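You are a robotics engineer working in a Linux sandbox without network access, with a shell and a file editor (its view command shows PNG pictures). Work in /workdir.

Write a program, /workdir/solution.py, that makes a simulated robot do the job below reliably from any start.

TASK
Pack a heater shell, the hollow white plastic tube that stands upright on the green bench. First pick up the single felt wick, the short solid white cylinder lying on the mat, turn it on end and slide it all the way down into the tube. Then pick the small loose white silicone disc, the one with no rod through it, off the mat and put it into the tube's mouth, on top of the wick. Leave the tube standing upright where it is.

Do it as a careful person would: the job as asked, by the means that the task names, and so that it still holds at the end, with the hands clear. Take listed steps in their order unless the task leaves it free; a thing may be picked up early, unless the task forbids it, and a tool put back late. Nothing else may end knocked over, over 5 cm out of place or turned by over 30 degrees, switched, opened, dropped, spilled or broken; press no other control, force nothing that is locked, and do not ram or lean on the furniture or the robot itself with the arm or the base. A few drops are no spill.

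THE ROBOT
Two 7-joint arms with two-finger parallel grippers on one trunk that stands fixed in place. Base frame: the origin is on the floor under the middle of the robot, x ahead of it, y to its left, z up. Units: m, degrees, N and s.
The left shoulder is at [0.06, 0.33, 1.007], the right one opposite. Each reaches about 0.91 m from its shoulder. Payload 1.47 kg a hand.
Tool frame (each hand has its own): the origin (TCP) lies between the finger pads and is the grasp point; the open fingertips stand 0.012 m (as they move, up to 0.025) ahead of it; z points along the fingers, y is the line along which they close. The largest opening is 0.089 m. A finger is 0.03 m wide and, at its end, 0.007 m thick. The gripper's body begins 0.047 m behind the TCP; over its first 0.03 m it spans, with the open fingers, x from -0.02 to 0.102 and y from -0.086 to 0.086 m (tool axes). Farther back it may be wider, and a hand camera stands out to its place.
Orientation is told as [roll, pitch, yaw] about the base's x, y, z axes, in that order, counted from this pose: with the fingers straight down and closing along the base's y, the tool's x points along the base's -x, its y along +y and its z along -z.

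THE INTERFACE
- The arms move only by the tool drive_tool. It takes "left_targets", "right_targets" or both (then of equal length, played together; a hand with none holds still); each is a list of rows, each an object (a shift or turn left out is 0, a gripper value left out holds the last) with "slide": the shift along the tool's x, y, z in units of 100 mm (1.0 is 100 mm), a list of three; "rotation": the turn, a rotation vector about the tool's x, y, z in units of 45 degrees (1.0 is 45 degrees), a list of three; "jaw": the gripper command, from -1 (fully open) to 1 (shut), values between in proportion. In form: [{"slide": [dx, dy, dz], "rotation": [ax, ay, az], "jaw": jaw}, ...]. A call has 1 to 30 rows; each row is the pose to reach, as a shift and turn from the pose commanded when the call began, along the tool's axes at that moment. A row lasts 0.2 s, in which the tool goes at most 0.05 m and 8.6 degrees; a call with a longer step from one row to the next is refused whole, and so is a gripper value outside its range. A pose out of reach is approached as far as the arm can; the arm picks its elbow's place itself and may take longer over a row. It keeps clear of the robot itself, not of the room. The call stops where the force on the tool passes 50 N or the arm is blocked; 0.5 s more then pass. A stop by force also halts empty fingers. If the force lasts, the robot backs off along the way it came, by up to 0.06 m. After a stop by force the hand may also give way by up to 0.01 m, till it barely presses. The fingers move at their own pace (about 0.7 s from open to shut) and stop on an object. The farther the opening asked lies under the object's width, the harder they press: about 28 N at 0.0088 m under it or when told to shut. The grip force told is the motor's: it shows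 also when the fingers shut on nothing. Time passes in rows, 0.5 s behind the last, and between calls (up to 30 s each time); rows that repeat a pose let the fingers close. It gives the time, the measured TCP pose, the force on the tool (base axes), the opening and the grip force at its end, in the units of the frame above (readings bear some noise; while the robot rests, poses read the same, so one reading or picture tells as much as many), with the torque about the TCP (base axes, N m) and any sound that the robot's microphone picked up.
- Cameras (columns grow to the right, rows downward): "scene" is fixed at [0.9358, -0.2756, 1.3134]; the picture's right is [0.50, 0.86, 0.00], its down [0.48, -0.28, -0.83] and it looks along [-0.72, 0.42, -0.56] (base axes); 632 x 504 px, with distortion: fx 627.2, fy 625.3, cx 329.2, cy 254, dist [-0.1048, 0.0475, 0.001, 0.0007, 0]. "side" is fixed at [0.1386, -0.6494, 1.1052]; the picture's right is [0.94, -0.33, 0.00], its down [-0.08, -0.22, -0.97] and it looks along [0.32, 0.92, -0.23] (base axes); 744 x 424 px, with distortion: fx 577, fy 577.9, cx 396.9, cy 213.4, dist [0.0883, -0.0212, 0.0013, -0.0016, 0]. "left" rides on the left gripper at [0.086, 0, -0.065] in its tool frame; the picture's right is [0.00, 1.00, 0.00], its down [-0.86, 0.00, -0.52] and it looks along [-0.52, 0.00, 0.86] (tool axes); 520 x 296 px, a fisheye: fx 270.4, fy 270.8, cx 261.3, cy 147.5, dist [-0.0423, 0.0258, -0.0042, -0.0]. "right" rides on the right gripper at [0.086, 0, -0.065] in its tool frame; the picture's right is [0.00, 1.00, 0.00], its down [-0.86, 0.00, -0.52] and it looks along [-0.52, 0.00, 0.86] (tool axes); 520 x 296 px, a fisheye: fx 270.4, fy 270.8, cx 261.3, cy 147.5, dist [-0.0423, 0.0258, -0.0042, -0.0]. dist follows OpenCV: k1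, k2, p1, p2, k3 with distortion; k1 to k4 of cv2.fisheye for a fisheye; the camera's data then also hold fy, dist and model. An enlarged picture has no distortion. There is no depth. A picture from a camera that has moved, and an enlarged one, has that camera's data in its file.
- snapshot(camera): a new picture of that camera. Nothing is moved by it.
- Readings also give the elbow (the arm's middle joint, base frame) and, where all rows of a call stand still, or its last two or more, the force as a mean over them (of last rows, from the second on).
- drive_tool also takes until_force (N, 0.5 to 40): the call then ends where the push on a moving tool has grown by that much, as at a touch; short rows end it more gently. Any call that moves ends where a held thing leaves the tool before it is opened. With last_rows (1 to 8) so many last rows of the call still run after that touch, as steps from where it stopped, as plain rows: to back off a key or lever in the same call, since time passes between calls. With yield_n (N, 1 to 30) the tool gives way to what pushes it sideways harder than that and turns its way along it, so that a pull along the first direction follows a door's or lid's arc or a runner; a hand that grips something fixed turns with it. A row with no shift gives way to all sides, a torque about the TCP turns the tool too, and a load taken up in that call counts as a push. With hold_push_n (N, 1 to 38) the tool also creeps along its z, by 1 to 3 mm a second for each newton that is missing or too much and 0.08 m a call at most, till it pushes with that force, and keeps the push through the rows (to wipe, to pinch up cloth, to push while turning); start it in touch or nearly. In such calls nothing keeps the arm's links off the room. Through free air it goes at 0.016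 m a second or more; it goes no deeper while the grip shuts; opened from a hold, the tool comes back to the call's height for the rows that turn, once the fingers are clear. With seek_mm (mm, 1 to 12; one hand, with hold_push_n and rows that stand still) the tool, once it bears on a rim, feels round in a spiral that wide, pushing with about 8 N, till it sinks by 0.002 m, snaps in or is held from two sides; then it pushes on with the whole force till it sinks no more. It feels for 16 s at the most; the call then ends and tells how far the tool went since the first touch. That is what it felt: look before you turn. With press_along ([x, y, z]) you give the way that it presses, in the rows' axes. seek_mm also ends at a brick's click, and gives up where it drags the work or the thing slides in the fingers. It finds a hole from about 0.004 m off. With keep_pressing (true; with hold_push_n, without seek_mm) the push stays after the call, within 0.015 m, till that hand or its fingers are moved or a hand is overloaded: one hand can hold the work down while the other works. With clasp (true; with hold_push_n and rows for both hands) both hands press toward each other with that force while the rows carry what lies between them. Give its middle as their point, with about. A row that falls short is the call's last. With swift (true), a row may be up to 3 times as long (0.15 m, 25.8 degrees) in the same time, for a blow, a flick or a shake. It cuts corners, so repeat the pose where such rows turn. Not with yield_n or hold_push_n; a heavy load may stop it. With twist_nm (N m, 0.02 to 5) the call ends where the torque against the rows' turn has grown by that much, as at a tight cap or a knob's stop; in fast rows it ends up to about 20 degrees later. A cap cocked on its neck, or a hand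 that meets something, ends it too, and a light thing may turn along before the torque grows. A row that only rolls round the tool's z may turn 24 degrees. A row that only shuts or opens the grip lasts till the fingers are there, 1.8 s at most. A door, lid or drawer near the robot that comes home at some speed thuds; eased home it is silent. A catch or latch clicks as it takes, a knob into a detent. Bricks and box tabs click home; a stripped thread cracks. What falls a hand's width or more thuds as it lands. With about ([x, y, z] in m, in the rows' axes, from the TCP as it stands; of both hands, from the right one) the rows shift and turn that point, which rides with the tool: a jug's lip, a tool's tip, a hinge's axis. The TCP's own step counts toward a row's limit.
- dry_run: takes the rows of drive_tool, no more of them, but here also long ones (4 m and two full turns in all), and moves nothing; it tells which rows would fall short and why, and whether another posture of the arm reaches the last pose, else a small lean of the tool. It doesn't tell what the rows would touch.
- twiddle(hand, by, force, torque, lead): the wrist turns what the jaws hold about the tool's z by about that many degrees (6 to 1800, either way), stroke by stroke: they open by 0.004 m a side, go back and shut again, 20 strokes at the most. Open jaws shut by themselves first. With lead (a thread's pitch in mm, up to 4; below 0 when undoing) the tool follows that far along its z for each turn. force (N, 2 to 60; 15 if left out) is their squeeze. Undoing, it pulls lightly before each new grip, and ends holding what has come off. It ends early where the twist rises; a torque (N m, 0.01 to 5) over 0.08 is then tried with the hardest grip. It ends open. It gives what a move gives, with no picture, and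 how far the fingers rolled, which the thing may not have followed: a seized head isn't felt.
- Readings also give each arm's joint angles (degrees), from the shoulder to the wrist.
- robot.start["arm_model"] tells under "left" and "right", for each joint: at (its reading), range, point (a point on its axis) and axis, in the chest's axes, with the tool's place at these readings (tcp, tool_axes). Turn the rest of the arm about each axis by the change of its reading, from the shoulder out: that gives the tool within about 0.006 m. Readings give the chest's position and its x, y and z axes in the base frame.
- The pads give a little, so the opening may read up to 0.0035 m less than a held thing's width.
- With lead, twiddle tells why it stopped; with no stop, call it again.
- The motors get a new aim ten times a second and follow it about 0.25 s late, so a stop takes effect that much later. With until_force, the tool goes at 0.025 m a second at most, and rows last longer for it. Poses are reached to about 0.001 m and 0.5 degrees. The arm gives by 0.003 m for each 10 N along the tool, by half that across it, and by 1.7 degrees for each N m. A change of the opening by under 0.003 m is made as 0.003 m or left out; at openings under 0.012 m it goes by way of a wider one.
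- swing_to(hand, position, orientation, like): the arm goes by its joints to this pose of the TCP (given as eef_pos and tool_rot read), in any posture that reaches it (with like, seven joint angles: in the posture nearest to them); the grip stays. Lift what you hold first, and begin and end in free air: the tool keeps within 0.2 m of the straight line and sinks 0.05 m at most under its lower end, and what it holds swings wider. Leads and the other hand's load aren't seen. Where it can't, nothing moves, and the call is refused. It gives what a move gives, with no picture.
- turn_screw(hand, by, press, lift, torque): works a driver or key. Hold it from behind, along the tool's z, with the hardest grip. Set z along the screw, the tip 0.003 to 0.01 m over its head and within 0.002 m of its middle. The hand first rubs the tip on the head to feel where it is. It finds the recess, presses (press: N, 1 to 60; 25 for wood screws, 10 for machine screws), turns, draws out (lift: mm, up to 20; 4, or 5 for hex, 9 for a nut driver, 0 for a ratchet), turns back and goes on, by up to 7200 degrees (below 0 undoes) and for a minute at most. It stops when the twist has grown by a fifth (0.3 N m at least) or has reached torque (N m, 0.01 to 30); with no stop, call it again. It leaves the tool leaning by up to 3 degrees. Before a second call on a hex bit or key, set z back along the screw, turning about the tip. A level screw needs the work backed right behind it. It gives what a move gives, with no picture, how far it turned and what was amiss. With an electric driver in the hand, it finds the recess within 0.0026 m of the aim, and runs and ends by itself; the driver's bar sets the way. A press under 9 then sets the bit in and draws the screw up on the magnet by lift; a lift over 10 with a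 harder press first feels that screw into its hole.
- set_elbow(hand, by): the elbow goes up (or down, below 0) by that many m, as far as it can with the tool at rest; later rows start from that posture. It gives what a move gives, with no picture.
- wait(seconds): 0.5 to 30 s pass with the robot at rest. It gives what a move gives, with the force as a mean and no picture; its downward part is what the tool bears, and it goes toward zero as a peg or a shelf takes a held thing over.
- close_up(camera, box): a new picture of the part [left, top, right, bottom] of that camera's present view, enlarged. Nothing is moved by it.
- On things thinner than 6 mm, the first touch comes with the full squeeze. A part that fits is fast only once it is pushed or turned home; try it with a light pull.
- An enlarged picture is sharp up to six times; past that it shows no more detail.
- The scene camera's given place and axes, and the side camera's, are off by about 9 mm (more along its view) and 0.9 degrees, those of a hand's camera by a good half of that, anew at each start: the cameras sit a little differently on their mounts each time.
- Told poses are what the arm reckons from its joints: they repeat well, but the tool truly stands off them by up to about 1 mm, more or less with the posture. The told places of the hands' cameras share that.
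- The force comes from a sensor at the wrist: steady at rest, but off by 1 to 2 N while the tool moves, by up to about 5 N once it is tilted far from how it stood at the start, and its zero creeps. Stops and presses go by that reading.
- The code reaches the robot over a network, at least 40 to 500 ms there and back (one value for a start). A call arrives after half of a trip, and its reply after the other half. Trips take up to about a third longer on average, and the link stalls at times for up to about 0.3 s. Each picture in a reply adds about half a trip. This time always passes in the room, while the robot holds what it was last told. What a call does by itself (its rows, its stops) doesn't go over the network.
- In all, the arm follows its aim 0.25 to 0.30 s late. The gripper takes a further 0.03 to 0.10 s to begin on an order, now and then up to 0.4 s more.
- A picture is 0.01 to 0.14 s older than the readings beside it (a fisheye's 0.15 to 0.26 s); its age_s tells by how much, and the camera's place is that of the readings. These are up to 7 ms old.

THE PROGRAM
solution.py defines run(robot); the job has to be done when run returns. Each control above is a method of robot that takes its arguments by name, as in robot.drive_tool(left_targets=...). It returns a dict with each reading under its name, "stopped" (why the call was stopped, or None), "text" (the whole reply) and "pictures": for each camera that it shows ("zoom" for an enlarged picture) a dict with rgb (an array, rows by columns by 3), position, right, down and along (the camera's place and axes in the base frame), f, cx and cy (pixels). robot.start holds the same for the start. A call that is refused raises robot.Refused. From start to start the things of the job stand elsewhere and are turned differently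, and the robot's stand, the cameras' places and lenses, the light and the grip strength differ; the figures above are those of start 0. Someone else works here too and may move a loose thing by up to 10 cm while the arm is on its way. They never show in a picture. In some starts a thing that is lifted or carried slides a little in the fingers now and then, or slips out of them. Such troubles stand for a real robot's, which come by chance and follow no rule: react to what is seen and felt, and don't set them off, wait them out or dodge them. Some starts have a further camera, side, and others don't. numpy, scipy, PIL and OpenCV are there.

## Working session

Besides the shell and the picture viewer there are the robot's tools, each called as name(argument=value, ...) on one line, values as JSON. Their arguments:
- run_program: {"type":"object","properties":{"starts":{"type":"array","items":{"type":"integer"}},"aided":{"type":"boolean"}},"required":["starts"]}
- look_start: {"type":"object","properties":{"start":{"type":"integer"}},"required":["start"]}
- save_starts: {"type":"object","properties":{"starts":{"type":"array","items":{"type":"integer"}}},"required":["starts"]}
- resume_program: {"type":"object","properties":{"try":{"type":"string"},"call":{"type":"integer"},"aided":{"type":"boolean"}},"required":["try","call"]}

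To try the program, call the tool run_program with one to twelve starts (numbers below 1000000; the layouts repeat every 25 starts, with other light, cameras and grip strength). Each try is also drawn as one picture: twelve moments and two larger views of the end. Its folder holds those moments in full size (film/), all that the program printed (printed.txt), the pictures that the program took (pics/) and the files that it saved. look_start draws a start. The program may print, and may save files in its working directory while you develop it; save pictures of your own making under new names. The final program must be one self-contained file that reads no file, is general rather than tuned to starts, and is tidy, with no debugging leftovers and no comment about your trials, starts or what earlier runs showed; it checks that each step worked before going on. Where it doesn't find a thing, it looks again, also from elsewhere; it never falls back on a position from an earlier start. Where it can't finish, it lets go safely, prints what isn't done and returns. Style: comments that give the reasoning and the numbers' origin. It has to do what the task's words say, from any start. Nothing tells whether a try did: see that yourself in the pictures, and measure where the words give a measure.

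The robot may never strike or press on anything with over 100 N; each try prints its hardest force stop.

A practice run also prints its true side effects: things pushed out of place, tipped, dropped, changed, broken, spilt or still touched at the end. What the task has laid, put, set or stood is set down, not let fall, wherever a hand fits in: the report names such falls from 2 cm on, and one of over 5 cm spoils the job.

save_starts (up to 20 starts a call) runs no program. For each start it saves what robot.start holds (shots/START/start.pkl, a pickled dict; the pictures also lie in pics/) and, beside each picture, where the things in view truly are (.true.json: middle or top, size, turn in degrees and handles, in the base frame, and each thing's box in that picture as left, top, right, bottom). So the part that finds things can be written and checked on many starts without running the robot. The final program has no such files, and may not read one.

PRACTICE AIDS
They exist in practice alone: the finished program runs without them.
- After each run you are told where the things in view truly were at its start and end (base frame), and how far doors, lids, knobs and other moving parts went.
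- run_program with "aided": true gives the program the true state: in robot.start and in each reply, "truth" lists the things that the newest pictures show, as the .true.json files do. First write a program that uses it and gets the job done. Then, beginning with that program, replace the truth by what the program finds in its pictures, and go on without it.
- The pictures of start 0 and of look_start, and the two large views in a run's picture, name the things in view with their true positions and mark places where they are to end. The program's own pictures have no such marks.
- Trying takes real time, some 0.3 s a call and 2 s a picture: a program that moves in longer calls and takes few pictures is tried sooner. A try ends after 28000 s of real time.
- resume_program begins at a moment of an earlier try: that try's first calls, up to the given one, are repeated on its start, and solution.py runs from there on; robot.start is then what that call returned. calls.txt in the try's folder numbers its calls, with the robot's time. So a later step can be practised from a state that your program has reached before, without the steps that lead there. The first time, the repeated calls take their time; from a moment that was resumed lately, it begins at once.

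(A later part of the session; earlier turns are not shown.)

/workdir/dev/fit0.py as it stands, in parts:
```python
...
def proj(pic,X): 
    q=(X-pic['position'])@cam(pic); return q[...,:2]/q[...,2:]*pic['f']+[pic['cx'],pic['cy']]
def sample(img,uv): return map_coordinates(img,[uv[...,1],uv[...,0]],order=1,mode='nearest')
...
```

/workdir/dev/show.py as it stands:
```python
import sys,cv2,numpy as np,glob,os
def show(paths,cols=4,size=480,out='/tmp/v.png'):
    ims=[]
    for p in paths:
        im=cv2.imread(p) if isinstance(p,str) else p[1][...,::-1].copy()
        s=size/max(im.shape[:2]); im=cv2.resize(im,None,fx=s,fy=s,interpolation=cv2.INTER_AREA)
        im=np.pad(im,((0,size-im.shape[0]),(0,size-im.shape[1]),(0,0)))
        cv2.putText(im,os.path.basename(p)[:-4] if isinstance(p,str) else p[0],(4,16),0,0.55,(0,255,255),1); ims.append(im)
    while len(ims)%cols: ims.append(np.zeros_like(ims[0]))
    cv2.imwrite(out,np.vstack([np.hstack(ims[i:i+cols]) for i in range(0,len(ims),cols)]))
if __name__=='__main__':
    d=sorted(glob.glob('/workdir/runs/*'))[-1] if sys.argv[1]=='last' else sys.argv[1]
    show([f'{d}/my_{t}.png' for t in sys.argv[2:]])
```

View /tmp/v.png

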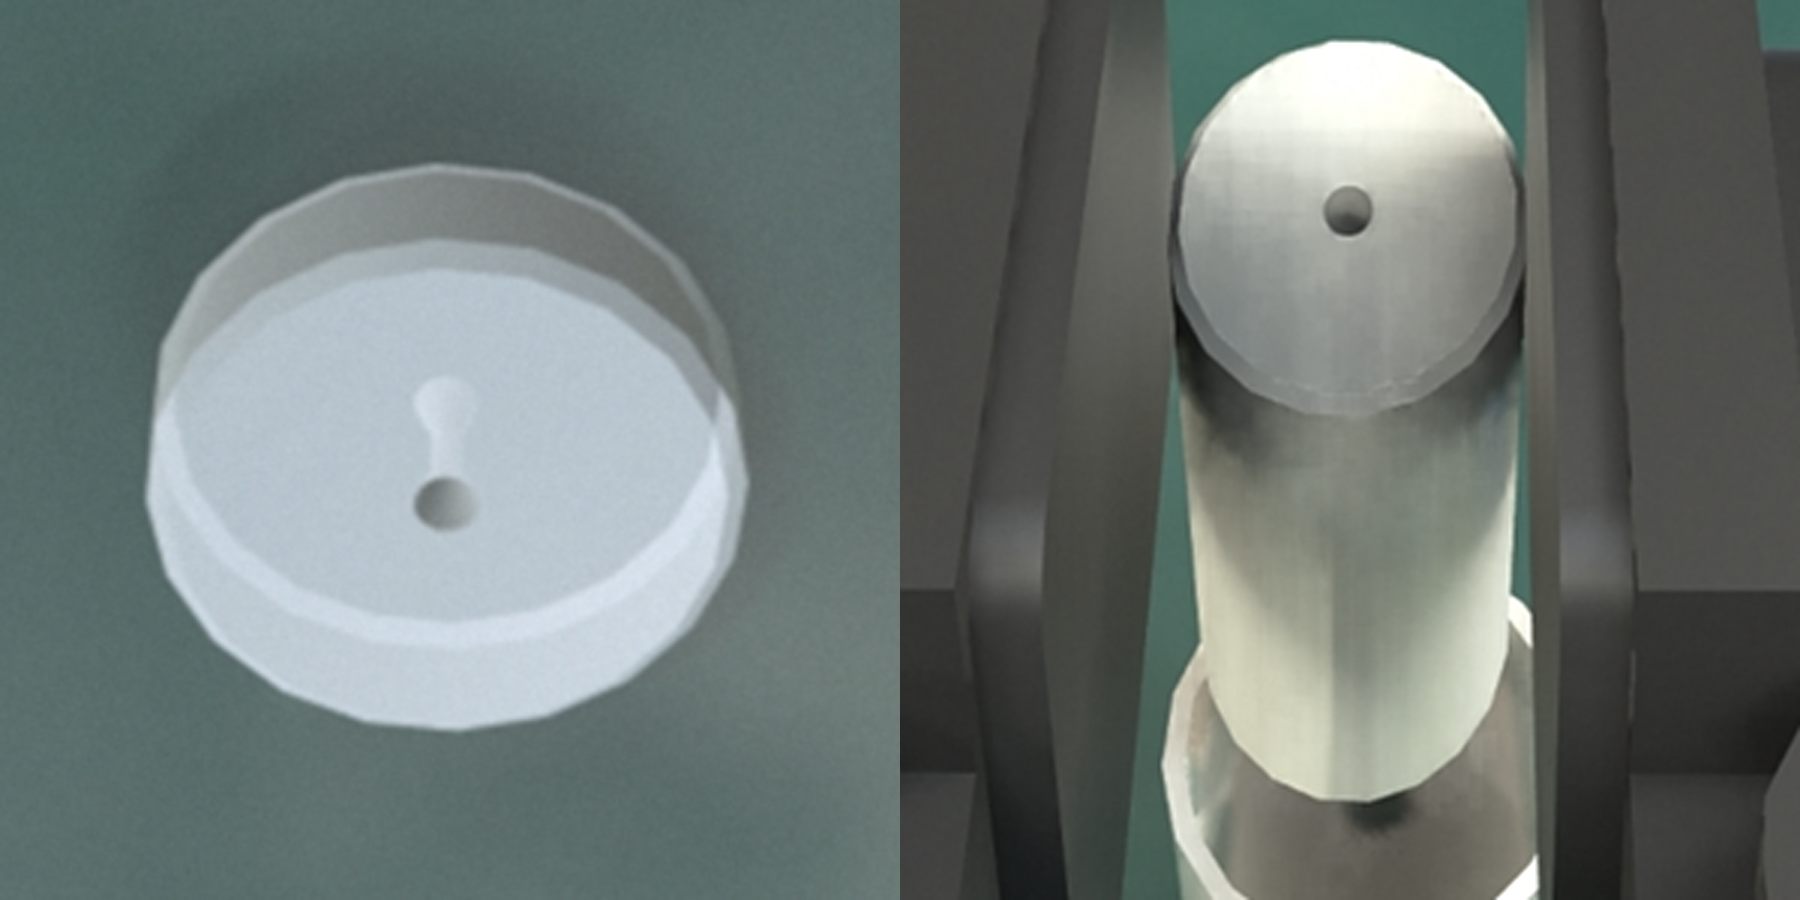

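```bash
cd /workdir; cat > dev/p1_vision.py <<'E'
import cv2
import numpy as np
from scipy.ndimage import map_coordinates
from scipy.optimize import least_squares
from scipy.spatial.transform import Rotation

MM = 0.001
UP = np.array([0.0, 0.0, 1.0])


# ---------------------------------------------------------------- geometry

def unit(v):
    return v / np.linalg.norm(v, axis=-1, keepdims=True)


def turn(vector):
    return Rotation.from_rotvec(vector).as_matrix()


def turn_of(matrix):
    return Rotation.from_matrix(matrix).as_rotvec()


def heading(degrees):
    return np.array([np.cos(np.radians(degrees)), np.sin(np.radians(degrees)), 0.0])


def bearing(v):
    return np.degrees(np.arctan2(v[1], v[0]))


def wrap(degrees):
    return (degrees + 180.0) % 360.0 - 180.0


def angle_between(a, b):
    return np.degrees(np.arccos(np.clip(unit(a) @ unit(b), -1.0, 1.0)))


class Pose:
    """A place p and axes R (as columns). a * b is b, given in a's frame, seen from outside."""

    def __init__(self, p, R=np.eye(3)):
        self.p, self.R = np.array(p, float), np.array(R, float)

    def __mul__(self, other):
        return Pose(self.at(other.p), self.R @ other.R)

    def at(self, local):
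        return np.asarray(local) @ self.R.T + self.p

    def inverse(self):
        return Pose(-self.R.T @ self.p, self.R.T)

    def moved(self, shift=(0, 0, 0), rotation=(0, 0, 0)):
        return Pose(self.p + shift, turn(rotation) @ self.R)

    @property
    def axis(self):
        return self.R[:, 2]


def lying(place, degrees):
    """The pose of a cylinder on its side, its axis along that heading."""
    axis = heading(degrees)
    return Pose(place, np.c_[UP, np.cross(axis, UP), axis])


# ---------------------------------------------------------------- the parts

class Part:
    """A faceted round part about its z axis; rings are (radius, height) in mm."""

    def __init__(self, name, facets, rings, hole=0.0):
        self.name, self.facets, self.hole = name, facets, hole * MM
        a = np.arange(facets) * 2 * np.pi / facets
        self.rings = np.array([np.c_[r * np.cos(a), r * np.sin(a), z + 0 * a] for r, z in rings]) * MM
        self.radius = max(r for r, _ in rings) * MM
        self.length = np.ptp([z for _, z in rings]) * MM

    def edges(self, view, pose):
        """The edges that show from this view, as rows of (start, end, sense, is_outline).

        Sense is +1 where the part's surface lies inside the edge and -1 round a hole."""
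        corners = self.rings.reshape(-1, 3)
        hull = cv2.convexHull(view.project(pose.at(corners)).astype(np.float32), returnPoints=False)[:, 0]
        found = [(corners[i], corners[j], 1, True) for i, j in zip(hull, np.roll(hull, -1))]
        facing = unit(view.pose.p - pose.p) @ pose.axis
        if self.hole and abs(facing) > 0.35:
            ring = unit(self.rings[0][::2] * [1, 1, 0]) * self.hole + [0, 0, np.sign(facing) * self.length / 2]
            found += [(a, b, -1, False) for a, b in zip(ring, np.roll(ring, -1, 0))]
        return found


class Tube(Part):
    """Its origin is the middle of the mouth; both edges of the rim show from above."""

    def edges(self, view, pose):
        foot, outer, inner = self.rings
        found = [(a, b, 1, True) for a, b in zip(outer, np.roll(outer, -1, 0))]
        found += [(a, b, -1, True) for a, b in zip(inner, np.roll(inner, -1, 0))]
        return found + [(a, b, 1, False) for a, b, _, _ in super().edges(view, pose) if min(a[2], b[2]) < 0]


# Sizes of the parts, measured in calibrated close-ups. Wick and disc have a 0.6 mm chamfer at both ends.
TUBE = Tube("tube", 18, [(10.4, -50.0), (10.4, 0.0), (9.4, 0.0)])
WICK = Part("wick", 20, [(7.9, -18.0), (8.5, -17.4), (8.5, 17.4), (7.9, 18.0)], hole=1.0)
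DISC = Part("disc", 20, [(8.4, -2.5), (9.0, -1.9), (9.0, 1.9), (8.4, 2.5)], hole=0.9)


# ---------------------------------------------------------------- seeing

class View:
    """A picture with its camera's pose; correction is the true camera in the frame of the told one."""

    def __init__(self, picture, correction=Pose([0, 0, 0])):
        axes = np.c_[picture["right"], picture["down"], picture["along"]]
        self.picture = picture
        self.told = Pose(picture["position"], Rotation.from_matrix(axes).as_matrix())
        self.pose = self.told * correction
        self.rgb = np.asarray(picture["rgb"], np.float32)
        self.size = np.array(self.rgb.shape[1::-1])
        self.focal = np.array([picture["f"], picture.get("fy", picture["f"])])
        self.middle = np.array([picture["cx"], picture["cy"]])

    def project(self, points):
        q = (np.asarray(points) - self.pose.p) @ self.pose.R
        flat, depth, k = q[..., :2], q[..., 2:], self.picture.get("dist")
        if k is None:
            return flat / depth * self.focal + self.middle
        radius = np.linalg.norm(flat, axis=-1, keepdims=True) + 1e-12
        t = np.minimum(np.arctan2(radius, depth), 1.5)
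        bent = t * (1 + k[0] * t ** 2 + k[1] * t ** 4 + k[2] * t ** 6 + k[3] * t ** 8)
        return flat / radius * bent * self.focal + self.middle

    def ray(self, pixel):
        """The line of sight through a pixel of an enlarged (undistorted) picture."""
        return unit(self.pose.R @ np.r_[(pixel - self.middle) / self.focal, 1.0])

    def inside(self, pixels, margin=0):
        return np.all((pixels >= margin) & (pixels < self.size - 1 - margin), axis=-1)


class Marks:
    """Points along a part's edges, about every millimetre, with the edge's normal in the picture."""

    def __init__(self, view, part, pose):
        start, end, sense, main = (np.array(column) for column in zip(*part.edges(view, pose)))
        count = np.clip(np.round(np.linalg.norm(end - start, axis=1) / MM), 1, 16).astype(int)
        edge = np.repeat(np.arange(len(count)), count)
        share = np.concatenate([(np.arange(n) + 0.5) / n for n in count])
        self.local = start[edge] + (end - start)[edge] * share[:, None]
        self.main = main[edge]
        self.pixels = view.project(pose.at(self.local))
        self.along = unit(view.project(pose.at(end)) - view.project(pose.at(start)))[edge]
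        normal = self.along @ [[0, -1], [1, 0]]
        # Normals point away from the part's surface: judged against a point on the axis just behind the edge.
        hub = self.local * [0, 0, 1]
        away = self.pixels - view.project(pose.at(hub))
        self.normal = normal * (np.sign(np.sum(normal * away, axis=1)) * sense[edge])[:, None]


def search(view, part, guesses, reach, level=True):
    """Slides the edges of each guessed pose over the picture by up to reach (m); returns the best pose.

    With level, the part keeps its height, else its distance from the camera."""
    small = cv2.GaussianBlur(cv2.resize(view.rgb, None, fx=0.5, fy=0.5, interpolation=cv2.INTER_AREA), (0, 0), 0.9)
    gy, gx = np.gradient(small, axis=(0, 1))
    across = [np.linalg.norm(gx * np.cos(a) + gy * np.sin(a), axis=2) for a in np.arange(12) * np.pi / 12]
    # An edge counts by how far it runs the right way; it is capped, so that faint edges count nearly like strong ones.
    rating = [(across[b] - 0.5 * across[b - 6]) / (across[b] + 0.5 * across[b - 6] + 8.0) for b in range(12)]
    distance = np.linalg.norm(guesses[0].p - view.pose.p)
    span = int(reach / distance * view.focal[0] / 2) + 1
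    rating = [np.pad(r, 2 * span) for r in rating]
    best = (-np.inf,)
    for pose in guesses:
        marks = Marks(view, part, pose)
        bins = np.round(np.arctan2(marks.normal[:, 1], marks.normal[:, 0]) * 12 / np.pi).astype(int) % 12
        corners = np.round((marks.pixels - 0.5) / 2).astype(int) + span
        total = np.zeros((2 * span + 1, 2 * span + 1), np.float32)
        for (u, v), b in zip(corners, bins):
            patch = rating[b][max(v, 0):v + 2 * span + 1, max(u, 0):u + 2 * span + 1]
            if patch.shape == total.shape:
                total += patch
        v, u = np.unravel_index(total.argmax(), total.shape)
        best = max(best, (total[v, u] / len(bins), pose, 2.0 * (np.array([u, v]) - span)), key=lambda b: b[0])
    _, pose, shift = best
    ray, offset = view.ray(view.project(pose.p) + shift), pose.p - view.pose.p
    return Pose(view.pose.p + ray * (offset[2] / ray[2] if level else np.linalg.norm(offset)), pose.R)


def nearest_edges(view, smooth, marks, reach):
    """For each mark, how far along its normal the picture's edge lies (px), and that edge's contrast."""
    steps = np.arange(-reach - 1.5, reach + 1.51, 0.5)
    spots = (marks.pixels[:, None, None] + marks.normal[:, None, None] * steps[:, None, None]
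             + marks.along[:, None, None] * np.array([-2.0, 0.0, 2.0])[:, None])
    profile = np.stack([map_coordinates(smooth[..., c], [spots[..., 1], spots[..., 0]], order=1, mode="nearest").mean(2)
                        for c in range(3)], -1)
    drop = profile[:, :-4] - profile[:, 4:]
    # The parts are mostly paler than what lies behind them, most of all in red; the other sense counts less.
    contrast = np.linalg.norm(drop, axis=2) / np.sqrt(3) * np.where(drop[..., 0] > 0, 1.0, 0.4)
    steps, left, mid, right = steps[3:-3], contrast[:, :-2], contrast[:, 1:-1], contrast[:, 2:]
    peaks = np.where((mid >= left) & (mid > right), mid, 0.0)
    k = np.argmax(np.sqrt(peaks) * np.exp(-0.5 * (steps / reach) ** 2), axis=1)
    left, mid, right, peak = (a[np.arange(len(k)), k] for a in (left, mid, right, peaks))
    offset = steps[k] + 0.25 * np.clip((left - right) / np.minimum(left - 2 * mid + right, -1e-6), -1, 1)
    return offset, peak * view.inside(marks.pixels, 3)


class Fit:
    """A part's pose, fitted to the edges in an enlarged picture.

    expected and doubt give what is known beforehand: a pose and the spread (m) of its place along the
    columns of frame; lean_doubt is that of its axis (degrees). support is the share of the main edges that
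    the picture bears out. hidden(pixels) may rule out marks that something covers."""

    def __init__(self, view, part, start, expected=None, doubt=(5 * MM,) * 3, lean_doubt=5.0, frame=np.eye(3), hidden=None):
        self.view, self.part, self.hidden = view, part, hidden
        self.expected = expected or start
        self.place_weight = frame.T / np.array(doubt)[:, None]
        self.lean_weight = 1 / np.radians(lean_doubt)
        self.smooth = cv2.GaussianBlur(view.rgb, (0, 0), 0.7)
        rough, _, _ = self.settle(start, (6, 4))
        # How the facets stand is unknown, so three turns within one facet are tried.
        tries = [self.settle(rough.moved(rotation=rough.axis * 2 * np.pi / part.facets * k / 3), (3, 2.5, 2, 2))
                 for k in range(3)]
        self.pose, _, self.support = max(tries, key=lambda t: t[1])

    def settle(self, pose, reaches):
        # Blur and glare make a pale part look a little fatter: swell (px) takes that up, to about half a pixel.
        swell = 0.0
        for reach in reaches:
            marks = Marks(self.view, self.part, pose)
            offset, contrast = nearest_edges(self.view, self.smooth, marks, reach)
            seen = np.ones(len(offset), bool) if self.hidden is None else ~self.hidden(marks.pixels)
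            weight = np.clip((contrast - 2.5) / 10, 0, 1) * seen
            target = marks.pixels + marks.normal * offset[:, None]

            def miss(p):
                return np.sum((self.view.project(p.at(marks.local)) - target) * marks.normal, axis=1)

            def belief(p):
                return np.r_[self.place_weight @ (p.p - self.expected.p),
                             np.cross(self.expected.axis, p.axis) * self.lean_weight]

            for _ in range(3):
                error, held = miss(pose), belief(pose)
                nudged = [pose.moved(d[:3], d[3:]) for d in np.eye(6) * 1e-6]
                slope = np.c_[np.array([miss(p) - error for p in nudged]).T / 1e-6, np.ones(len(error))]
                pull = np.c_[np.array([belief(p) - held for p in nudged]).T / 1e-6, np.zeros(6)]
                error = error + swell
                trust = weight / 0.5 ** 2 / (1 + (error / (0.25 * reach)) ** 2)
                normal = slope.T @ (slope * trust[:, None]) + pull.T @ pull + np.diag([0, 0, 0, 100, 100, 100, 4])
                step = -np.linalg.solve(normal, slope.T @ (trust * error) + pull.T @ held + np.r_[np.zeros(6), 4 * swell])
                pose, swell = pose.moved(step[:3], step[3:6]), swell + step[6]
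        error = miss(pose) + swell
        counted = marks.main & seen
        support = np.sum((abs(error) < 0.9) & (contrast > 4) & counted) / max(counted.sum(), 1)
        self.detail = (marks, offset, contrast, error, swell)
        return pose, np.mean(weight * np.exp(-(error / 0.5) ** 2)), support
E
cat > dev/viz.py <<'E'
import sys; sys.path.insert(0,'/workdir/dev')
from show import show
import numpy as np,cv2
def overlay(S,view,part,pose,crop=True):
    im=np.ascontiguousarray(view.rgb.astype(np.uint8)); m=S.Marks(view,part,pose)
    off,con=S.nearest_edges(view,cv2.GaussianBlur(view.rgb,(0,0),0.7),m,2.5)
    for p,o,c in zip(m.pixels,off,con):
        cv2.circle(im,tuple(int(x) for x in np.round(p*16)),20,(0,255,0) if abs(o)<1.2 and c>4 else (255,0,0),-1,cv2.LINE_AA,4)
    if crop:
        lo,hi=m.pixels.min(0),m.pixels.max(0); c=(lo+hi)/2; h=(hi-lo).max()/2+25
        x0,y0=np.maximum(c-h,0).astype(int); im=im[y0:int(c[1]+h),x0:int(c[0]+h)]
    return im if im.size else np.zeros((10,10,3),np.uint8)
E
cat > /tmp/a.py <<'E'
import sys,pickle,time; sys.path.insert(0,'dev')
import p1_vision as S; from p1_vision import *; from viz import *
l4=pickle.load(open('runs/004_start0/log.pkl','rb')); l6=pickle.load(open('runs/006_start0/log.pkl','rb'))
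corr=Pose(np.array([4.56,0.18,-5.64])*MM,turn(np.radians([0.51,-0.36,-0.19])))
ims=[]
for tag,pic,st in l6+l4:
    v=View(pic,corr); t=time.time()
    if tag.startswith('cal'): part,g=TUBE,[Pose([0.583,0.087,0.7995])]
    elif tag in('w0','w1','w2','w3'): part,g=WICK,[lying([0.476,0.052,0.7585],a) for a in range(0,180,6)]
    elif tag=='w1z': v=View(pic); part,g=WICK,[lying([0.476,0.052,0.7585],a) for a in range(0,180,6)]
    elif tag=='d1z': v=View(pic); part,g=DISC,[Pose([0.454,-0.065,z]) for z in(0.745,0.75,0.755)]
    elif tag in('w5','w6'): part,g=WICK,[Pose(np.array([0.58,0.085,0.828])+(np.array([-0.005,-0.03,0]) if tag=='w6' else 0))]
    else: continue
    p=search(v,part,g,0.012); t1=time.time()-t
    f=Fit(v,part,p)
    print(tag,(f.pose.p*1000).round(2),(f.pose.axis*57.3).round(2),round(f.support,2),round(f.detail[-1],2),round(t1,2),round(time.time()-t,2))
    ims.append((tag,overlay(S,v,part,f.pose)))
show(ims,5,380)
E
python3 /tmp/a.py
```

```text
cal0 [579.36  84.92 798.62] [ 0.48  0.06 57.3 ] 1.0 0.46 0.07 0.12
cal1 [579.46  85.13 798.67] [ 0.3  -0.38 57.3 ] 0.97 0.57 0.04 0.09
cal2 [579.49  84.84 798.91] [ 0.31  0.45 57.3 ] 0.98 0.42 0.03 0.08
cal3 [579.42  85.01 799.1 ] [ 1.59  0.38 57.28] 1.0 0.46 0.03 0.07
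cal4 [579.32  84.83 799.52] [-0.12  0.22 57.3 ] 1.0 0.48 0.03 0.06
cal5 [579.58  84.89 799.07] [4.20e-01 4.00e-02 5.73e+01] 1.0 0.55 0.03 0.07
cal6 [579.5   84.87 799.36] [ 0.19 -0.09 57.3 ] 1.0 0.39 0.03 0.08
w0 [473.01  49.87 758.55] [-40.48  40.55   0.9 ] 0.95 -0.21 0.06 0.09
w1 [473.21  50.1  758.31] [-40.47  40.55   0.83] 0.9 -0.33 0.06 0.09
w2 [473.27  49.93 758.09] [-40.46  40.56   0.72] 0.88 -0.56 0.06 0.09
w3 [476.38  48.6  756.91] [-38.76  42.19  -1.08] 0.47 -0.11 0.06 0.09
w5 [578.32  89.15 823.27] [ 0.76  3.2  57.21] 0.34 -0.1 0.03 0.06
w6 [576.28  55.86 827.93] [ 0.72 -0.83 57.29] 0.49 -0.02 0.03 0.06
w1 [472.74  53.04 752.61] [-42.97  37.07   7.92] 0.82 0.65 0.03 0.07
w1z [472.98  50.7  752.96] [-40.8   40.23   0.6 ] 0.71 0.4 0.07 0.1
d1z [455.72 -64.15 743.06] [-1.12 -0.21 57.29] 0.94 -0.06 0.04 0.07
```

View /tmp/v.png

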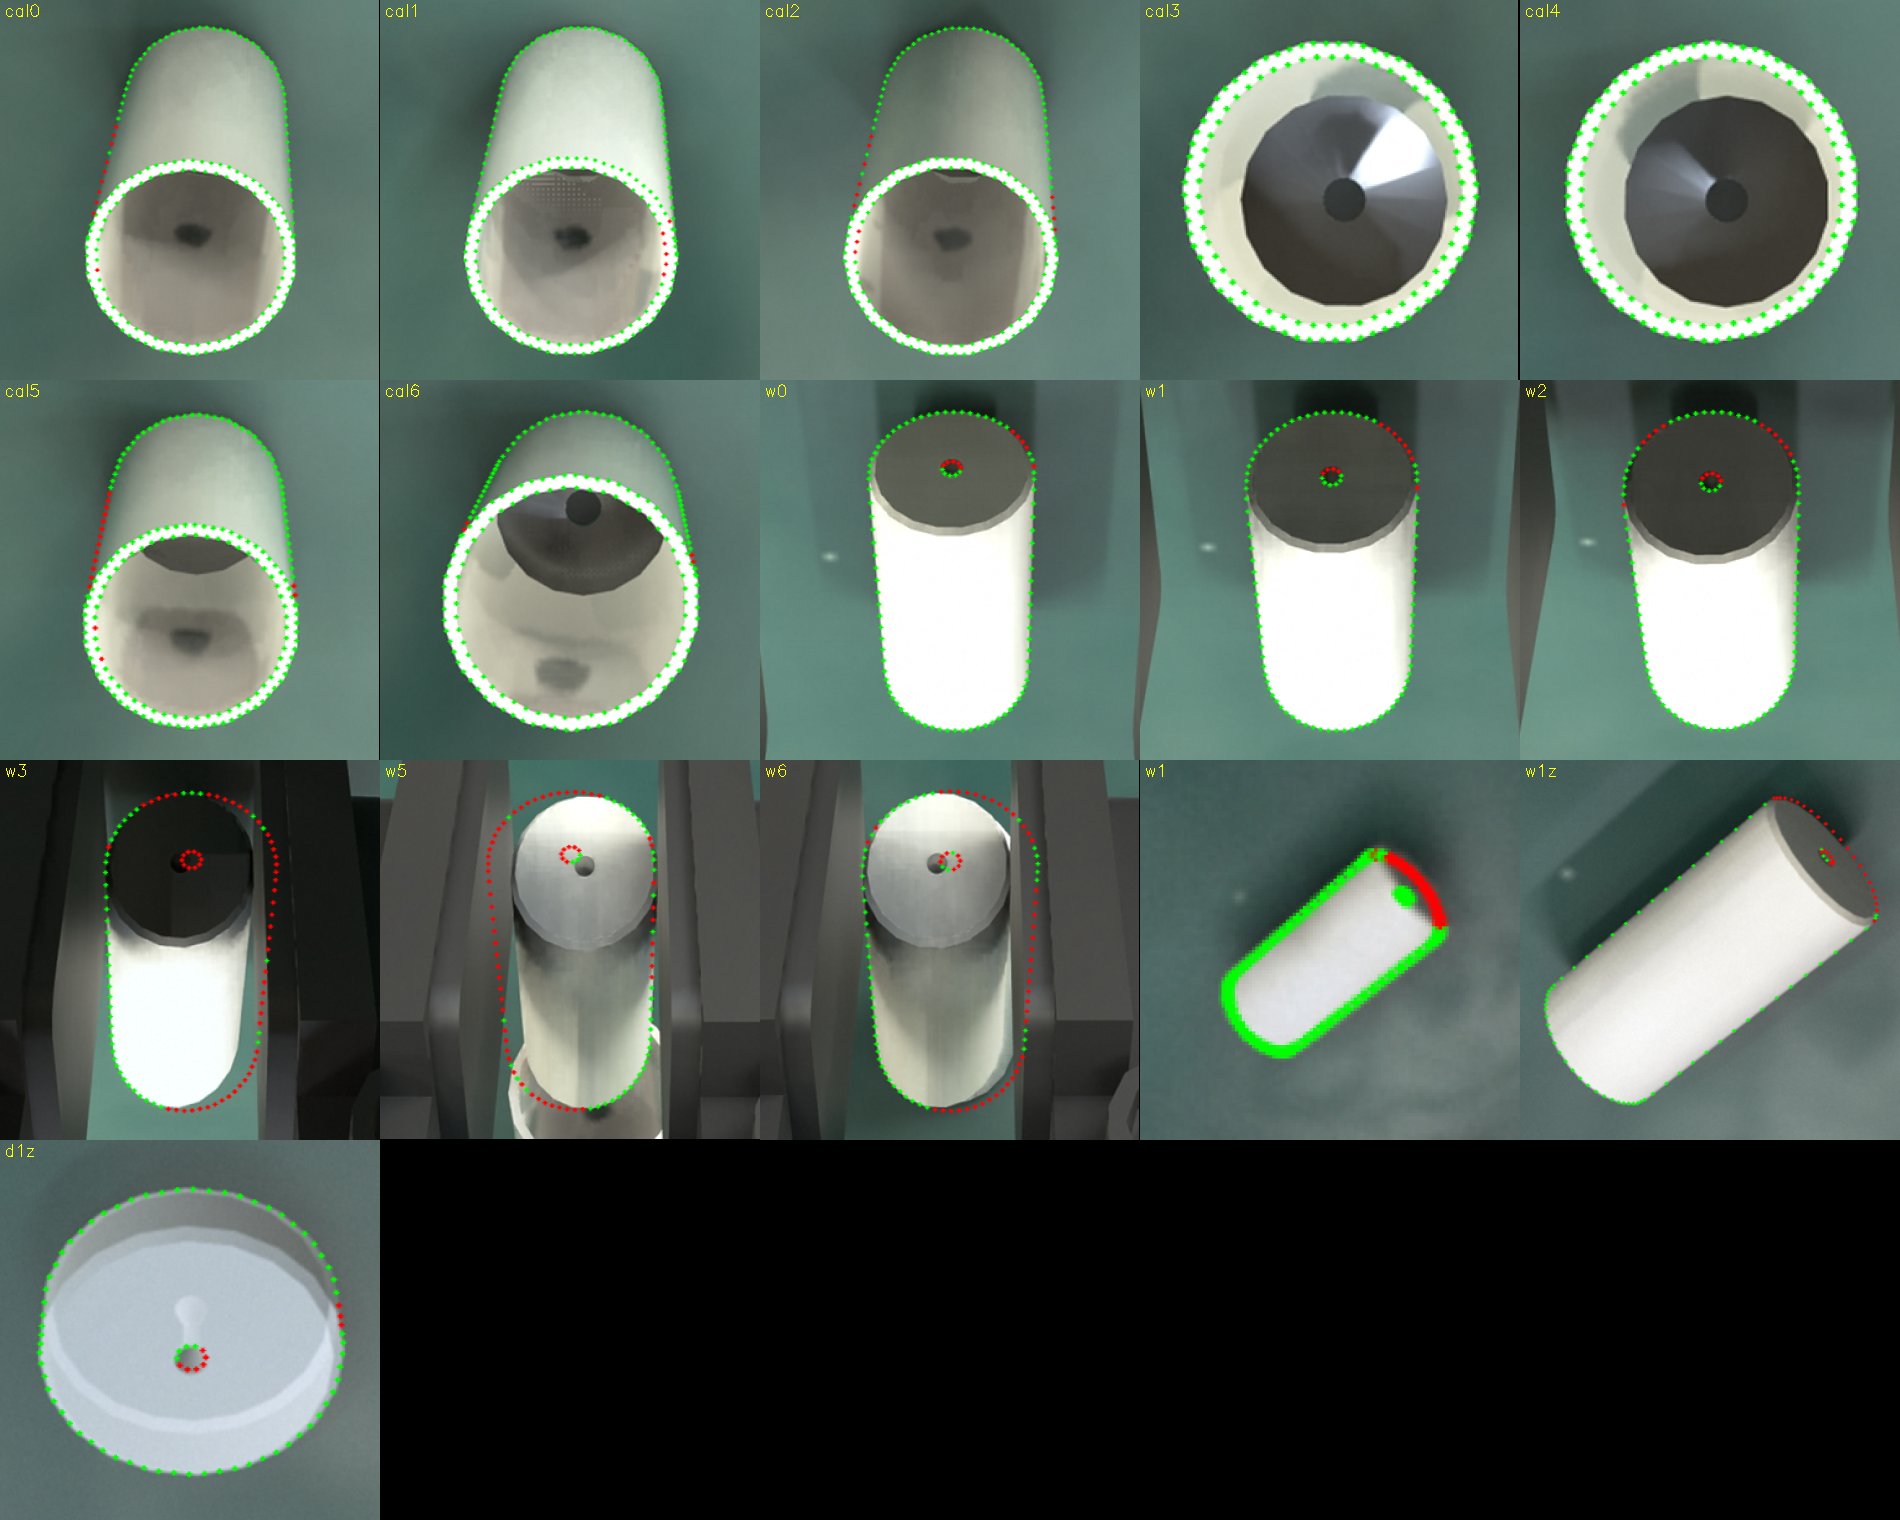

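```bash
cd /workdir; python3 - <<'E'
s=open('dev/p1_vision.py').read()
i=s.index('class Fit:')
s=s[:i]+'''def squashed(pose, way, share):
    """The pose with its part pressed to this share of its width along way."""
    return Pose(pose.p, (np.eye(3) + (share - 1) * np.outer(way, way)) @ pose.R)


class Fit:
    """A part's pose, fitted to the edges in an enlarged picture.

    What is known beforehand: the expected pose, the spread (m) of its place along the columns of frame,
    and that of its axis (degrees). pinch is (way, share) for a soft part that the jaws press flatter.
    hidden(pixels) rules out marks that something covers. support is the share of the main edges
    that the picture bears out."""

    def __init__(self, view, part, start, expected=None, doubt=(5 * MM,) * 3, lean_doubt=5.0,
                 frame=np.eye(3), pinch=None, hidden=None):
        self.view, self.part, self.hidden = view, part, hidden
        self.expected = expected or start
        self.way, self.share = pinch or (UP, 1.0)
        # Weights of what is known: place, axis, the turn about the axis (free), squash, and swell.
        # Swell (px) is how much fatter blur and glare make a pale part look; it is about half a pixel.
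        self.weights = 1 / np.r_[doubt, [np.radians(lean_doubt)] * 3, 0.05 if pinch else 1e-5, 0.5]
        self.frame = frame
        self.smooth = cv2.GaussianBlur(view.rgb, (0, 0), 0.7)
        rough = self.settle(start, self.share, (6, 4))
        # How the facets stand is unknown, so three turns within one facet are tried.
        tries = [self.settle(rough[1].moved(rotation=rough[1].axis * 2 * np.pi / part.facets * k / 3), rough[2], (3, 2.5, 2, 2))
                 for k in range(3)]
        _, self.pose, self.share, self.support, self.swell = max(tries, key=lambda t: t[0])

    def settle(self, pose, share, reaches):
        """Gauss-Newton with outliers played down, looking for edges ever nearer to the model's."""
        swell = 0.0
        for reach in reaches:
            marks = Marks(self.view, self.part, squashed(pose, self.way, share))
            offset, contrast = nearest_edges(self.view, self.smooth, marks, reach)
            seen = np.ones(len(offset), bool) if self.hidden is None else ~self.hidden(marks.pixels)
            weight = np.clip((contrast - 2.5) / 10, 0, 1) * seen
            target = marks.pixels + marks.normal * offset[:, None]

            def misfit(step):
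                trial = pose.moved(step[:3], step[3:6])
                pixels = self.view.project(squashed(trial, self.way, share + step[6]).at(marks.local))
                known = np.r_[(trial.p - self.expected.p) @ self.frame, np.cross(self.expected.axis, trial.axis),
                              share + step[6] - self.share, swell + step[7]]
                return np.r_[np.sum((pixels - target) * marks.normal, axis=1) + swell + step[7], known * self.weights]

            for _ in range(3):
                error = misfit(np.zeros(8))
                slope = np.array([misfit(step) - error for step in np.eye(8) * 1e-6]).T / 1e-6
                trust = np.r_[weight / 0.5 ** 2 / (1 + (error[:-8] / (0.25 * reach)) ** 2), np.ones(8)]
                damping = np.diag([0, 0, 0, 100, 100, 100, 0, 0])
                step = -np.linalg.solve(slope.T @ (slope * trust[:, None]) + damping, slope.T @ (trust * error))
                pose, share, swell = pose.moved(step[:3], step[3:6]), share + step[6], swell + step[7]
        error, counted = misfit(np.zeros(8))[:-8], marks.main & seen
        support = np.sum((abs(error) < 0.9) & (contrast > 4) & counted) / max(counted.sum(), 1)
        return np.mean(weight * np.exp(-(error / 0.5) ** 2)), pose, share, support, swell


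class Plan:
    """A wide picture laid flat on the bench, over all that the arms can reach."""

    CELL = 1.5 * MM
    CORNER = np.array([0.22, -0.5])
    SHAPE = (480, 668)

    def __init__(self, view, bench):
        self.view, self.bench = view, bench
        pixels = view.project(self.place(np.stack(np.indices(self.SHAPE), -1))).astype(np.float32)
        rgb = cv2.GaussianBlur(cv2.remap(view.rgb, pixels[..., 0], pixels[..., 1], cv2.INTER_LINEAR), (0, 0), 1.0)
        red, green, blue = np.moveaxis(rgb, -1, 0)
        # Pale things stand out most in red; an opening wider than any of the parts gives their background.
        ground = cv2.morphologyEx(red, cv2.MORPH_OPEN, cv2.getStructuringElement(cv2.MORPH_ELLIPSE, (23, 23)))
        self.pale = (red - ground) * view.inside(pixels, 2)
        # The mat is green, or grey where it mirrors a lamp, and without the creases of bags and boxes.
        steep = np.hypot(*np.gradient(red))
        calm = cv2.blur(steep, (5, 5)) < 2.5
        glare = (red < 1.12 * green) & (green > 120) & (cv2.blur(steep, (21, 21)) < 1.6)
        self.mat = (((green > 1.1 * red) & (green > 35)) | glare) & (blue < 1.35 * green) & calm

    @classmethod
    def cell(cls, points):
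        return np.clip(np.round((np.asarray(points)[..., :2] - cls.CORNER) / cls.CELL).astype(int), 0, np.array(cls.SHAPE) - 1)

    def place(self, cells):
        xy = cells * self.CELL + self.CORNER
        return np.concatenate([xy, np.full(xy.shape[:-1] + (1,), self.bench)], -1)

    def blobs(self):
        """Pale patches that lie on the mat: (place, width, length, how much of the surround is mat)."""
        peak = cv2.dilate(self.pale, np.ones((13, 13)))
        count, labels, stats, middles = cv2.connectedComponentsWithStats(((self.pale > 0.42 * peak) & (peak > 16)).astype(np.uint8))
        found = []
        for k in range(1, count):
            left, top, width, height, area = stats[k]
            if not 30 <= area <= 1300:
                continue
            window = np.s_[max(top - 14, 0):top + height + 14, max(left - 14, 0):left + width + 14]
            patch = labels[window] == k
            gap = cv2.distanceTransform((~patch).astype(np.uint8), cv2.DIST_L2, 3)
            surround = self.mat[window][(gap > 6) & (gap < 13)].mean()
            sides = np.sort(cv2.minAreaRect(np.argwhere(patch).astype(np.float32))[1]) + 1
            if surround > 0.3 and area > 0.45 * sides.prod():
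                found.append((self.place(middles[k][::-1]), *(sides * self.CELL), surround))
        return found

    def candidates(self, part):
        """Where this part may be, the likeliest first: patches about as large as it would look there."""
        ranked = []
        for place, width, length, surround in self.blobs():
            sight = place - self.view.pose.p
            slant = np.linalg.norm(sight[:2]) / -sight[2]
            height = {TUBE: TUBE.length, WICK: 2 * WICK.radius, DISC: DISC.length}[part]
            wanted = WICK.length + 0.3 * height * slant if part is WICK else 2 * part.radius + height * slant
            misfit = abs(np.log(width / (2 * part.radius))) + abs(np.log(length / wanted))
            if misfit < 0.8:
                ranked.append((misfit + 0.5 * (1 - surround), place + sight * (height / 2) / sight[2]))
        return [place for _, place in sorted(ranked, key=lambda r: r[0])]
'''
open('dev/p1_vision.py','w').write(s)
E
cat > /tmp/a.py <<'E'
import sys,pickle,time,json; sys.path.insert(0,'dev')
import p1_vision as S; from p1_vision import *; from viz import *
ims=[]
for s in range(40):
    st=pickle.load(open(f'shots/{s}/start.pkl','rb'))
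    th=json.load(open(f'shots/{s}/pics/000_right.true.json'))['things']
    W=np.array([t['centre'] for t in th if t['name']=='fibre wick'][0]); T=W+[0.106,0.0354,0.017]
    line=f'{s}'
    for c in('right','left'):
        P=Plan(View(st['pictures'][c]),0.75)
        ct,cw,cd=[P.candidates(p) for p in(TUBE,WICK,DISC)]
        rank=lambda cs,X:([f'{i}:{np.linalg.norm(q-X)*1000:.0f}' for i,q in enumerate(cs) if np.linalg.norm(q-X)<0.03] or ['--'])[0]+f'/{len(cs)}'
        line+=f' | T {rank(ct,T):8} W {rank(cw,W):8} D {str([q[:2].round(2).tolist() for q in cd[:2]]):30}/{len(cd)}'
        if s in(0,7,10,11,12,16,19,13,8,22) and c=='right':
            im=np.dstack([np.clip(P.pale*4,0,255),P.mat*150,P.mat*0]).astype(np.uint8); ims.append((str(s),im[::-1,::-1]))
    print(line)
show(ims,4,480)
E
python3 /tmp/a.py
```

```text
0 | T 0:8/5    W 0:8/9    D [[0.46, -0.07], [0.66, -0.09]]/7 | T 0:2/12   W 0:3/11   D [[0.45, -0.06], [0.93, -0.43]]/6
1 | T 0:11/5   W 1:10/7   D [[0.73, -0.12], [0.62, -0.23]]/9 | T --/8     W 0:13/10  D [[0.41, 0.03], [0.64, -0.24]] /9
2 | T 1:1/5    W 0:1/8    D [[0.44, -0.09], [0.57, -0.12]]/9 | T 0:6/5    W 0:8/6    D [[0.44, -0.1], [0.85, -0.45]] /5
3 | T --/3     W 0:5/6    D [[0.66, -0.12], [0.59, -0.02]]/6 | T 0:13/8   W 0:6/7    D [[0.68, -0.24], [0.59, 0.29]] /7
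4 | T 0:8/4    W 0:5/3    D [[0.7, -0.02], [0.93, 0.44]]  /4 | T 0:4/4    W 0:5/3    D [[0.7, -0.02], [0.75, 0.46]]  /4
5 | T 3:6/8    W 0:7/7    D [[0.59, -0.02], [0.59, 0.1]]  /6 | T 0:13/6   W 0:11/10  D [[0.6, 0.1], [0.69, 0.4]]     /5
6 | T 0:4/8    W 0:4/8    D [[0.65, 0.48], [0.72, 0.08]]  /5 | T --/5     W 0:11/9   D [[0.72, 0.08], [0.8, -0.14]]  /6
7 | T 0:7/3    W 0:7/5    D [[0.64, 0.14], [0.38, 0.12]]  /4 | T --/8     W 0:11/7   D [[0.66, 0.13], [0.54, 0.27]]  /4
8 | T 4:8/11   W 0:8/9    D [[0.41, 0.11], [0.36, 0.03]]  /7 | T --/6     W 0:6/8    D [[0.65, 0.11], [0.6, 0.18]]   /5
9 | T 1:15/8   W 0:14/10  D [[0.55, -0.11], [0.7, -0.18]] /9 | T --/3     W 0:2/6    D [[0.7, -0.28], [0.51, -0.06]] /2
10 | T 2:11/4   W 0:4/10   D [[0.78, -0.23], [0.35, 0.09]] /8 | T 0:7/7    W 0:3/3    D [[0.79, -0.23], [0.51, 0.01]] /2
11 | T --/3     W 1:6/8    D [[0.35, 0.1], [0.54, -0.13]]  /5 | T --/9     W 0:2/11   D [[0.54, -0.13], [0.93, 0.02]] /9
12 | T 0:13/5   W 0:12/5   D [[0.71, -0.13], [0.8, -0.17]] /3 | T --/5     W 0:6/7    D [[0.74, -0.13], [0.48, 0.04]] /2
13 | T 3:3/6    W 0:2/7    D [[0.63, 0.02], [0.66, -0.14]] /7 | T --/2     W 0:6/5    D [[0.65, -0.12], [0.9, -0.48]] /8
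14 | T 1:23/5   W 0:13/5   D [[0.75, -0.1], [0.71, -0.1]]  /8 | T 0:6/6    W 0:7/5    D [[0.77, -0.09], [0.63, 0.14]] /6
15 | T 0:12/5   W 1:6/10   D [[0.65, 0.21], [0.56, 0.04]]  /10 | T 0:11/11  W 0:9/10   D [[0.57, 0.04], [0.6, 0.27]]   /6
16 | T --/4     W 1:8/6    D [[0.59, 0.11], [0.37, 0.04]]  /5 | T --/4     W 0:7/8    D [[0.58, 0.1], [0.5, 0.06]]    /8
17 | T 0:17/5   W 0:9/4    D [[0.75, 0.18], [0.92, 0.07]]  /3 | T 0:7/8    W 0:4/7    D [[0.73, 0.16], [0.93, 0.09]]  /5
18 | T 0:7/7    W 0:2/6    D [[0.76, -0.17], [0.93, 0.31]] /2 | T 1:19/6   W 0:13/2   D [[0.93, -0.1], [0.93, 0.25]]  /4
19 | T 1:6/5    W 0:1/5    D [[0.56, -0.06], [0.86, -0.2]] /5 | T 1:14/6   W 0:16/8   D [[0.56, -0.08], [0.76, -0.14]]/7
20 | T 0:20/4   W 1:11/5   D [[0.69, -0.25], [0.67, -0.03]]/5 | T 2:13/9   W 0:12/11  D [[0.67, -0.26], [0.88, 0.35]] /11
21 | T 0:4/4    W 0:4/11   D [[0.71, -0.15], [0.54, -0.04]]/7 | T --/6     W 0:10/7   D [[0.54, -0.03], [0.52, 0.22]] /7
22 | T 0:5/5    W 0:7/6    D [[0.6, -0.27], [0.67, -0.14]] /4 | T 1:7/10   W 0:3/7    D [[0.6, -0.26], [0.93, 0.01]]  /4
23 | T 1:5/7    W 1:6/14   D [[0.53, -0.09], [0.89, -0.41]]/13 | T --/11    W 0:1/9    D [[0.52, 0.22], [0.72, -0.17]] /4
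24 | T 1:14/2   W 0:7/4    D [[0.7, 0.05], [0.6, -0.01]]   /5 | T --/6     W 1:5/8    D [[0.7, 0.04], [0.88, 0.01]]   /6
25 | T 0:11/8   W 0:12/8   D [[0.45, -0.07], [0.32, 0.12]] /8 | T --/10    W 0:11/12  D [[0.45, -0.08], [0.55, 0.16]] /10
26 | T 0:5/2    W 0:4/7    D [[0.73, -0.11], [0.62, -0.22]]/3 | T --/6     W 0:1/11   D [[0.62, -0.22], [0.74, -0.13]]/8
27 | T 2:23/6   W 0:15/7   D [[0.45, -0.09], [0.93, 0.43]] /5 | T 0:4/7    W 0:5/7    D [[0.44, -0.09], [0.54, 0.21]] /6
28 | T --/3     W 1:7/5    D [[0.67, -0.12], [0.68, -0.24]]/2 | T --/6     W 0:7/8    D [[0.59, 0.29], [0.64, 0.21]]  /8
29 | T 0:7/3    W 0:6/3    D [[0.7, -0.02], [0.88, -0.09]] /5 | T --/8     W 0:3/10   D [[0.7, -0.02], [0.6, 0.25]]   /7
30 | T 3:7/5    W 0:4/6    D [[0.6, 0.1], [0.63, -0.06]]   /6 | T --/7     W 0:10/10  D [[0.6, 0.1], [0.69, 0.4]]     /5
31 | T 0:4/6    W 0:5/9    D [[0.58, 0.03], [0.71, 0.09]]  /8 | T 1:5/6    W 0:2/8    D [[0.72, 0.09], [0.61, 0.18]]  /6
32 | T 1:3/5    W 0:3/9    D [[0.64, 0.14], [0.76, 0.05]]  /7 | T --/12    W 0:12/11  D [[0.65, 0.13], [0.55, 0.04]]  /6
33 | T --/6     W 0:3/9    D [[0.78, -0.08], [0.92, -0.29]]/6 | T 1:9/8    W 0:6/15   D [[0.65, 0.1], [0.89, -0.46]]  /9
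34 | T 1:7/8    W 2:9/19   D [[0.7, -0.28], [0.73, -0.22]] /16 | T --/6     W 0:3/9    D [[0.7, -0.29], [0.54, 0.2]]   /4
35 | T 1:8/7    W 0:3/11   D [[0.57, -0.05], [0.79, -0.23]]/9 | T 0:1/4    W 0:1/4    D [[0.78, -0.23], [0.93, -0.33]]/3
36 | T 1:8/7    W 1:7/9    D [[0.36, 0.1], [0.54, -0.13]]  /10 | T 0:4/7    W 0:1/6    D [[0.54, -0.13], [0.93, 0.03]] /4
37 | T 1:4/10   W 0:1/8    D [[0.73, -0.12], [0.82, 0.46]] /7 | T --/7     W 0:11/9   D [[0.72, -0.1], [0.64, 0.15]]  /6
38 | T 0:1/5    W 0:2/13   D [[0.49, -0.05], [0.72, -0.02]]/11 | T 1:7/6    W 0:4/10   D [[0.65, -0.13], [0.91, -0.42]]/8
39 | T 1:14/6   W 0:4/8    D [[0.4, -0.01], [0.75, -0.08]] /7 | T 0:5/5    W 0:2/4    D [[0.63, 0.14], [0.93, 0.22]]  /3
```

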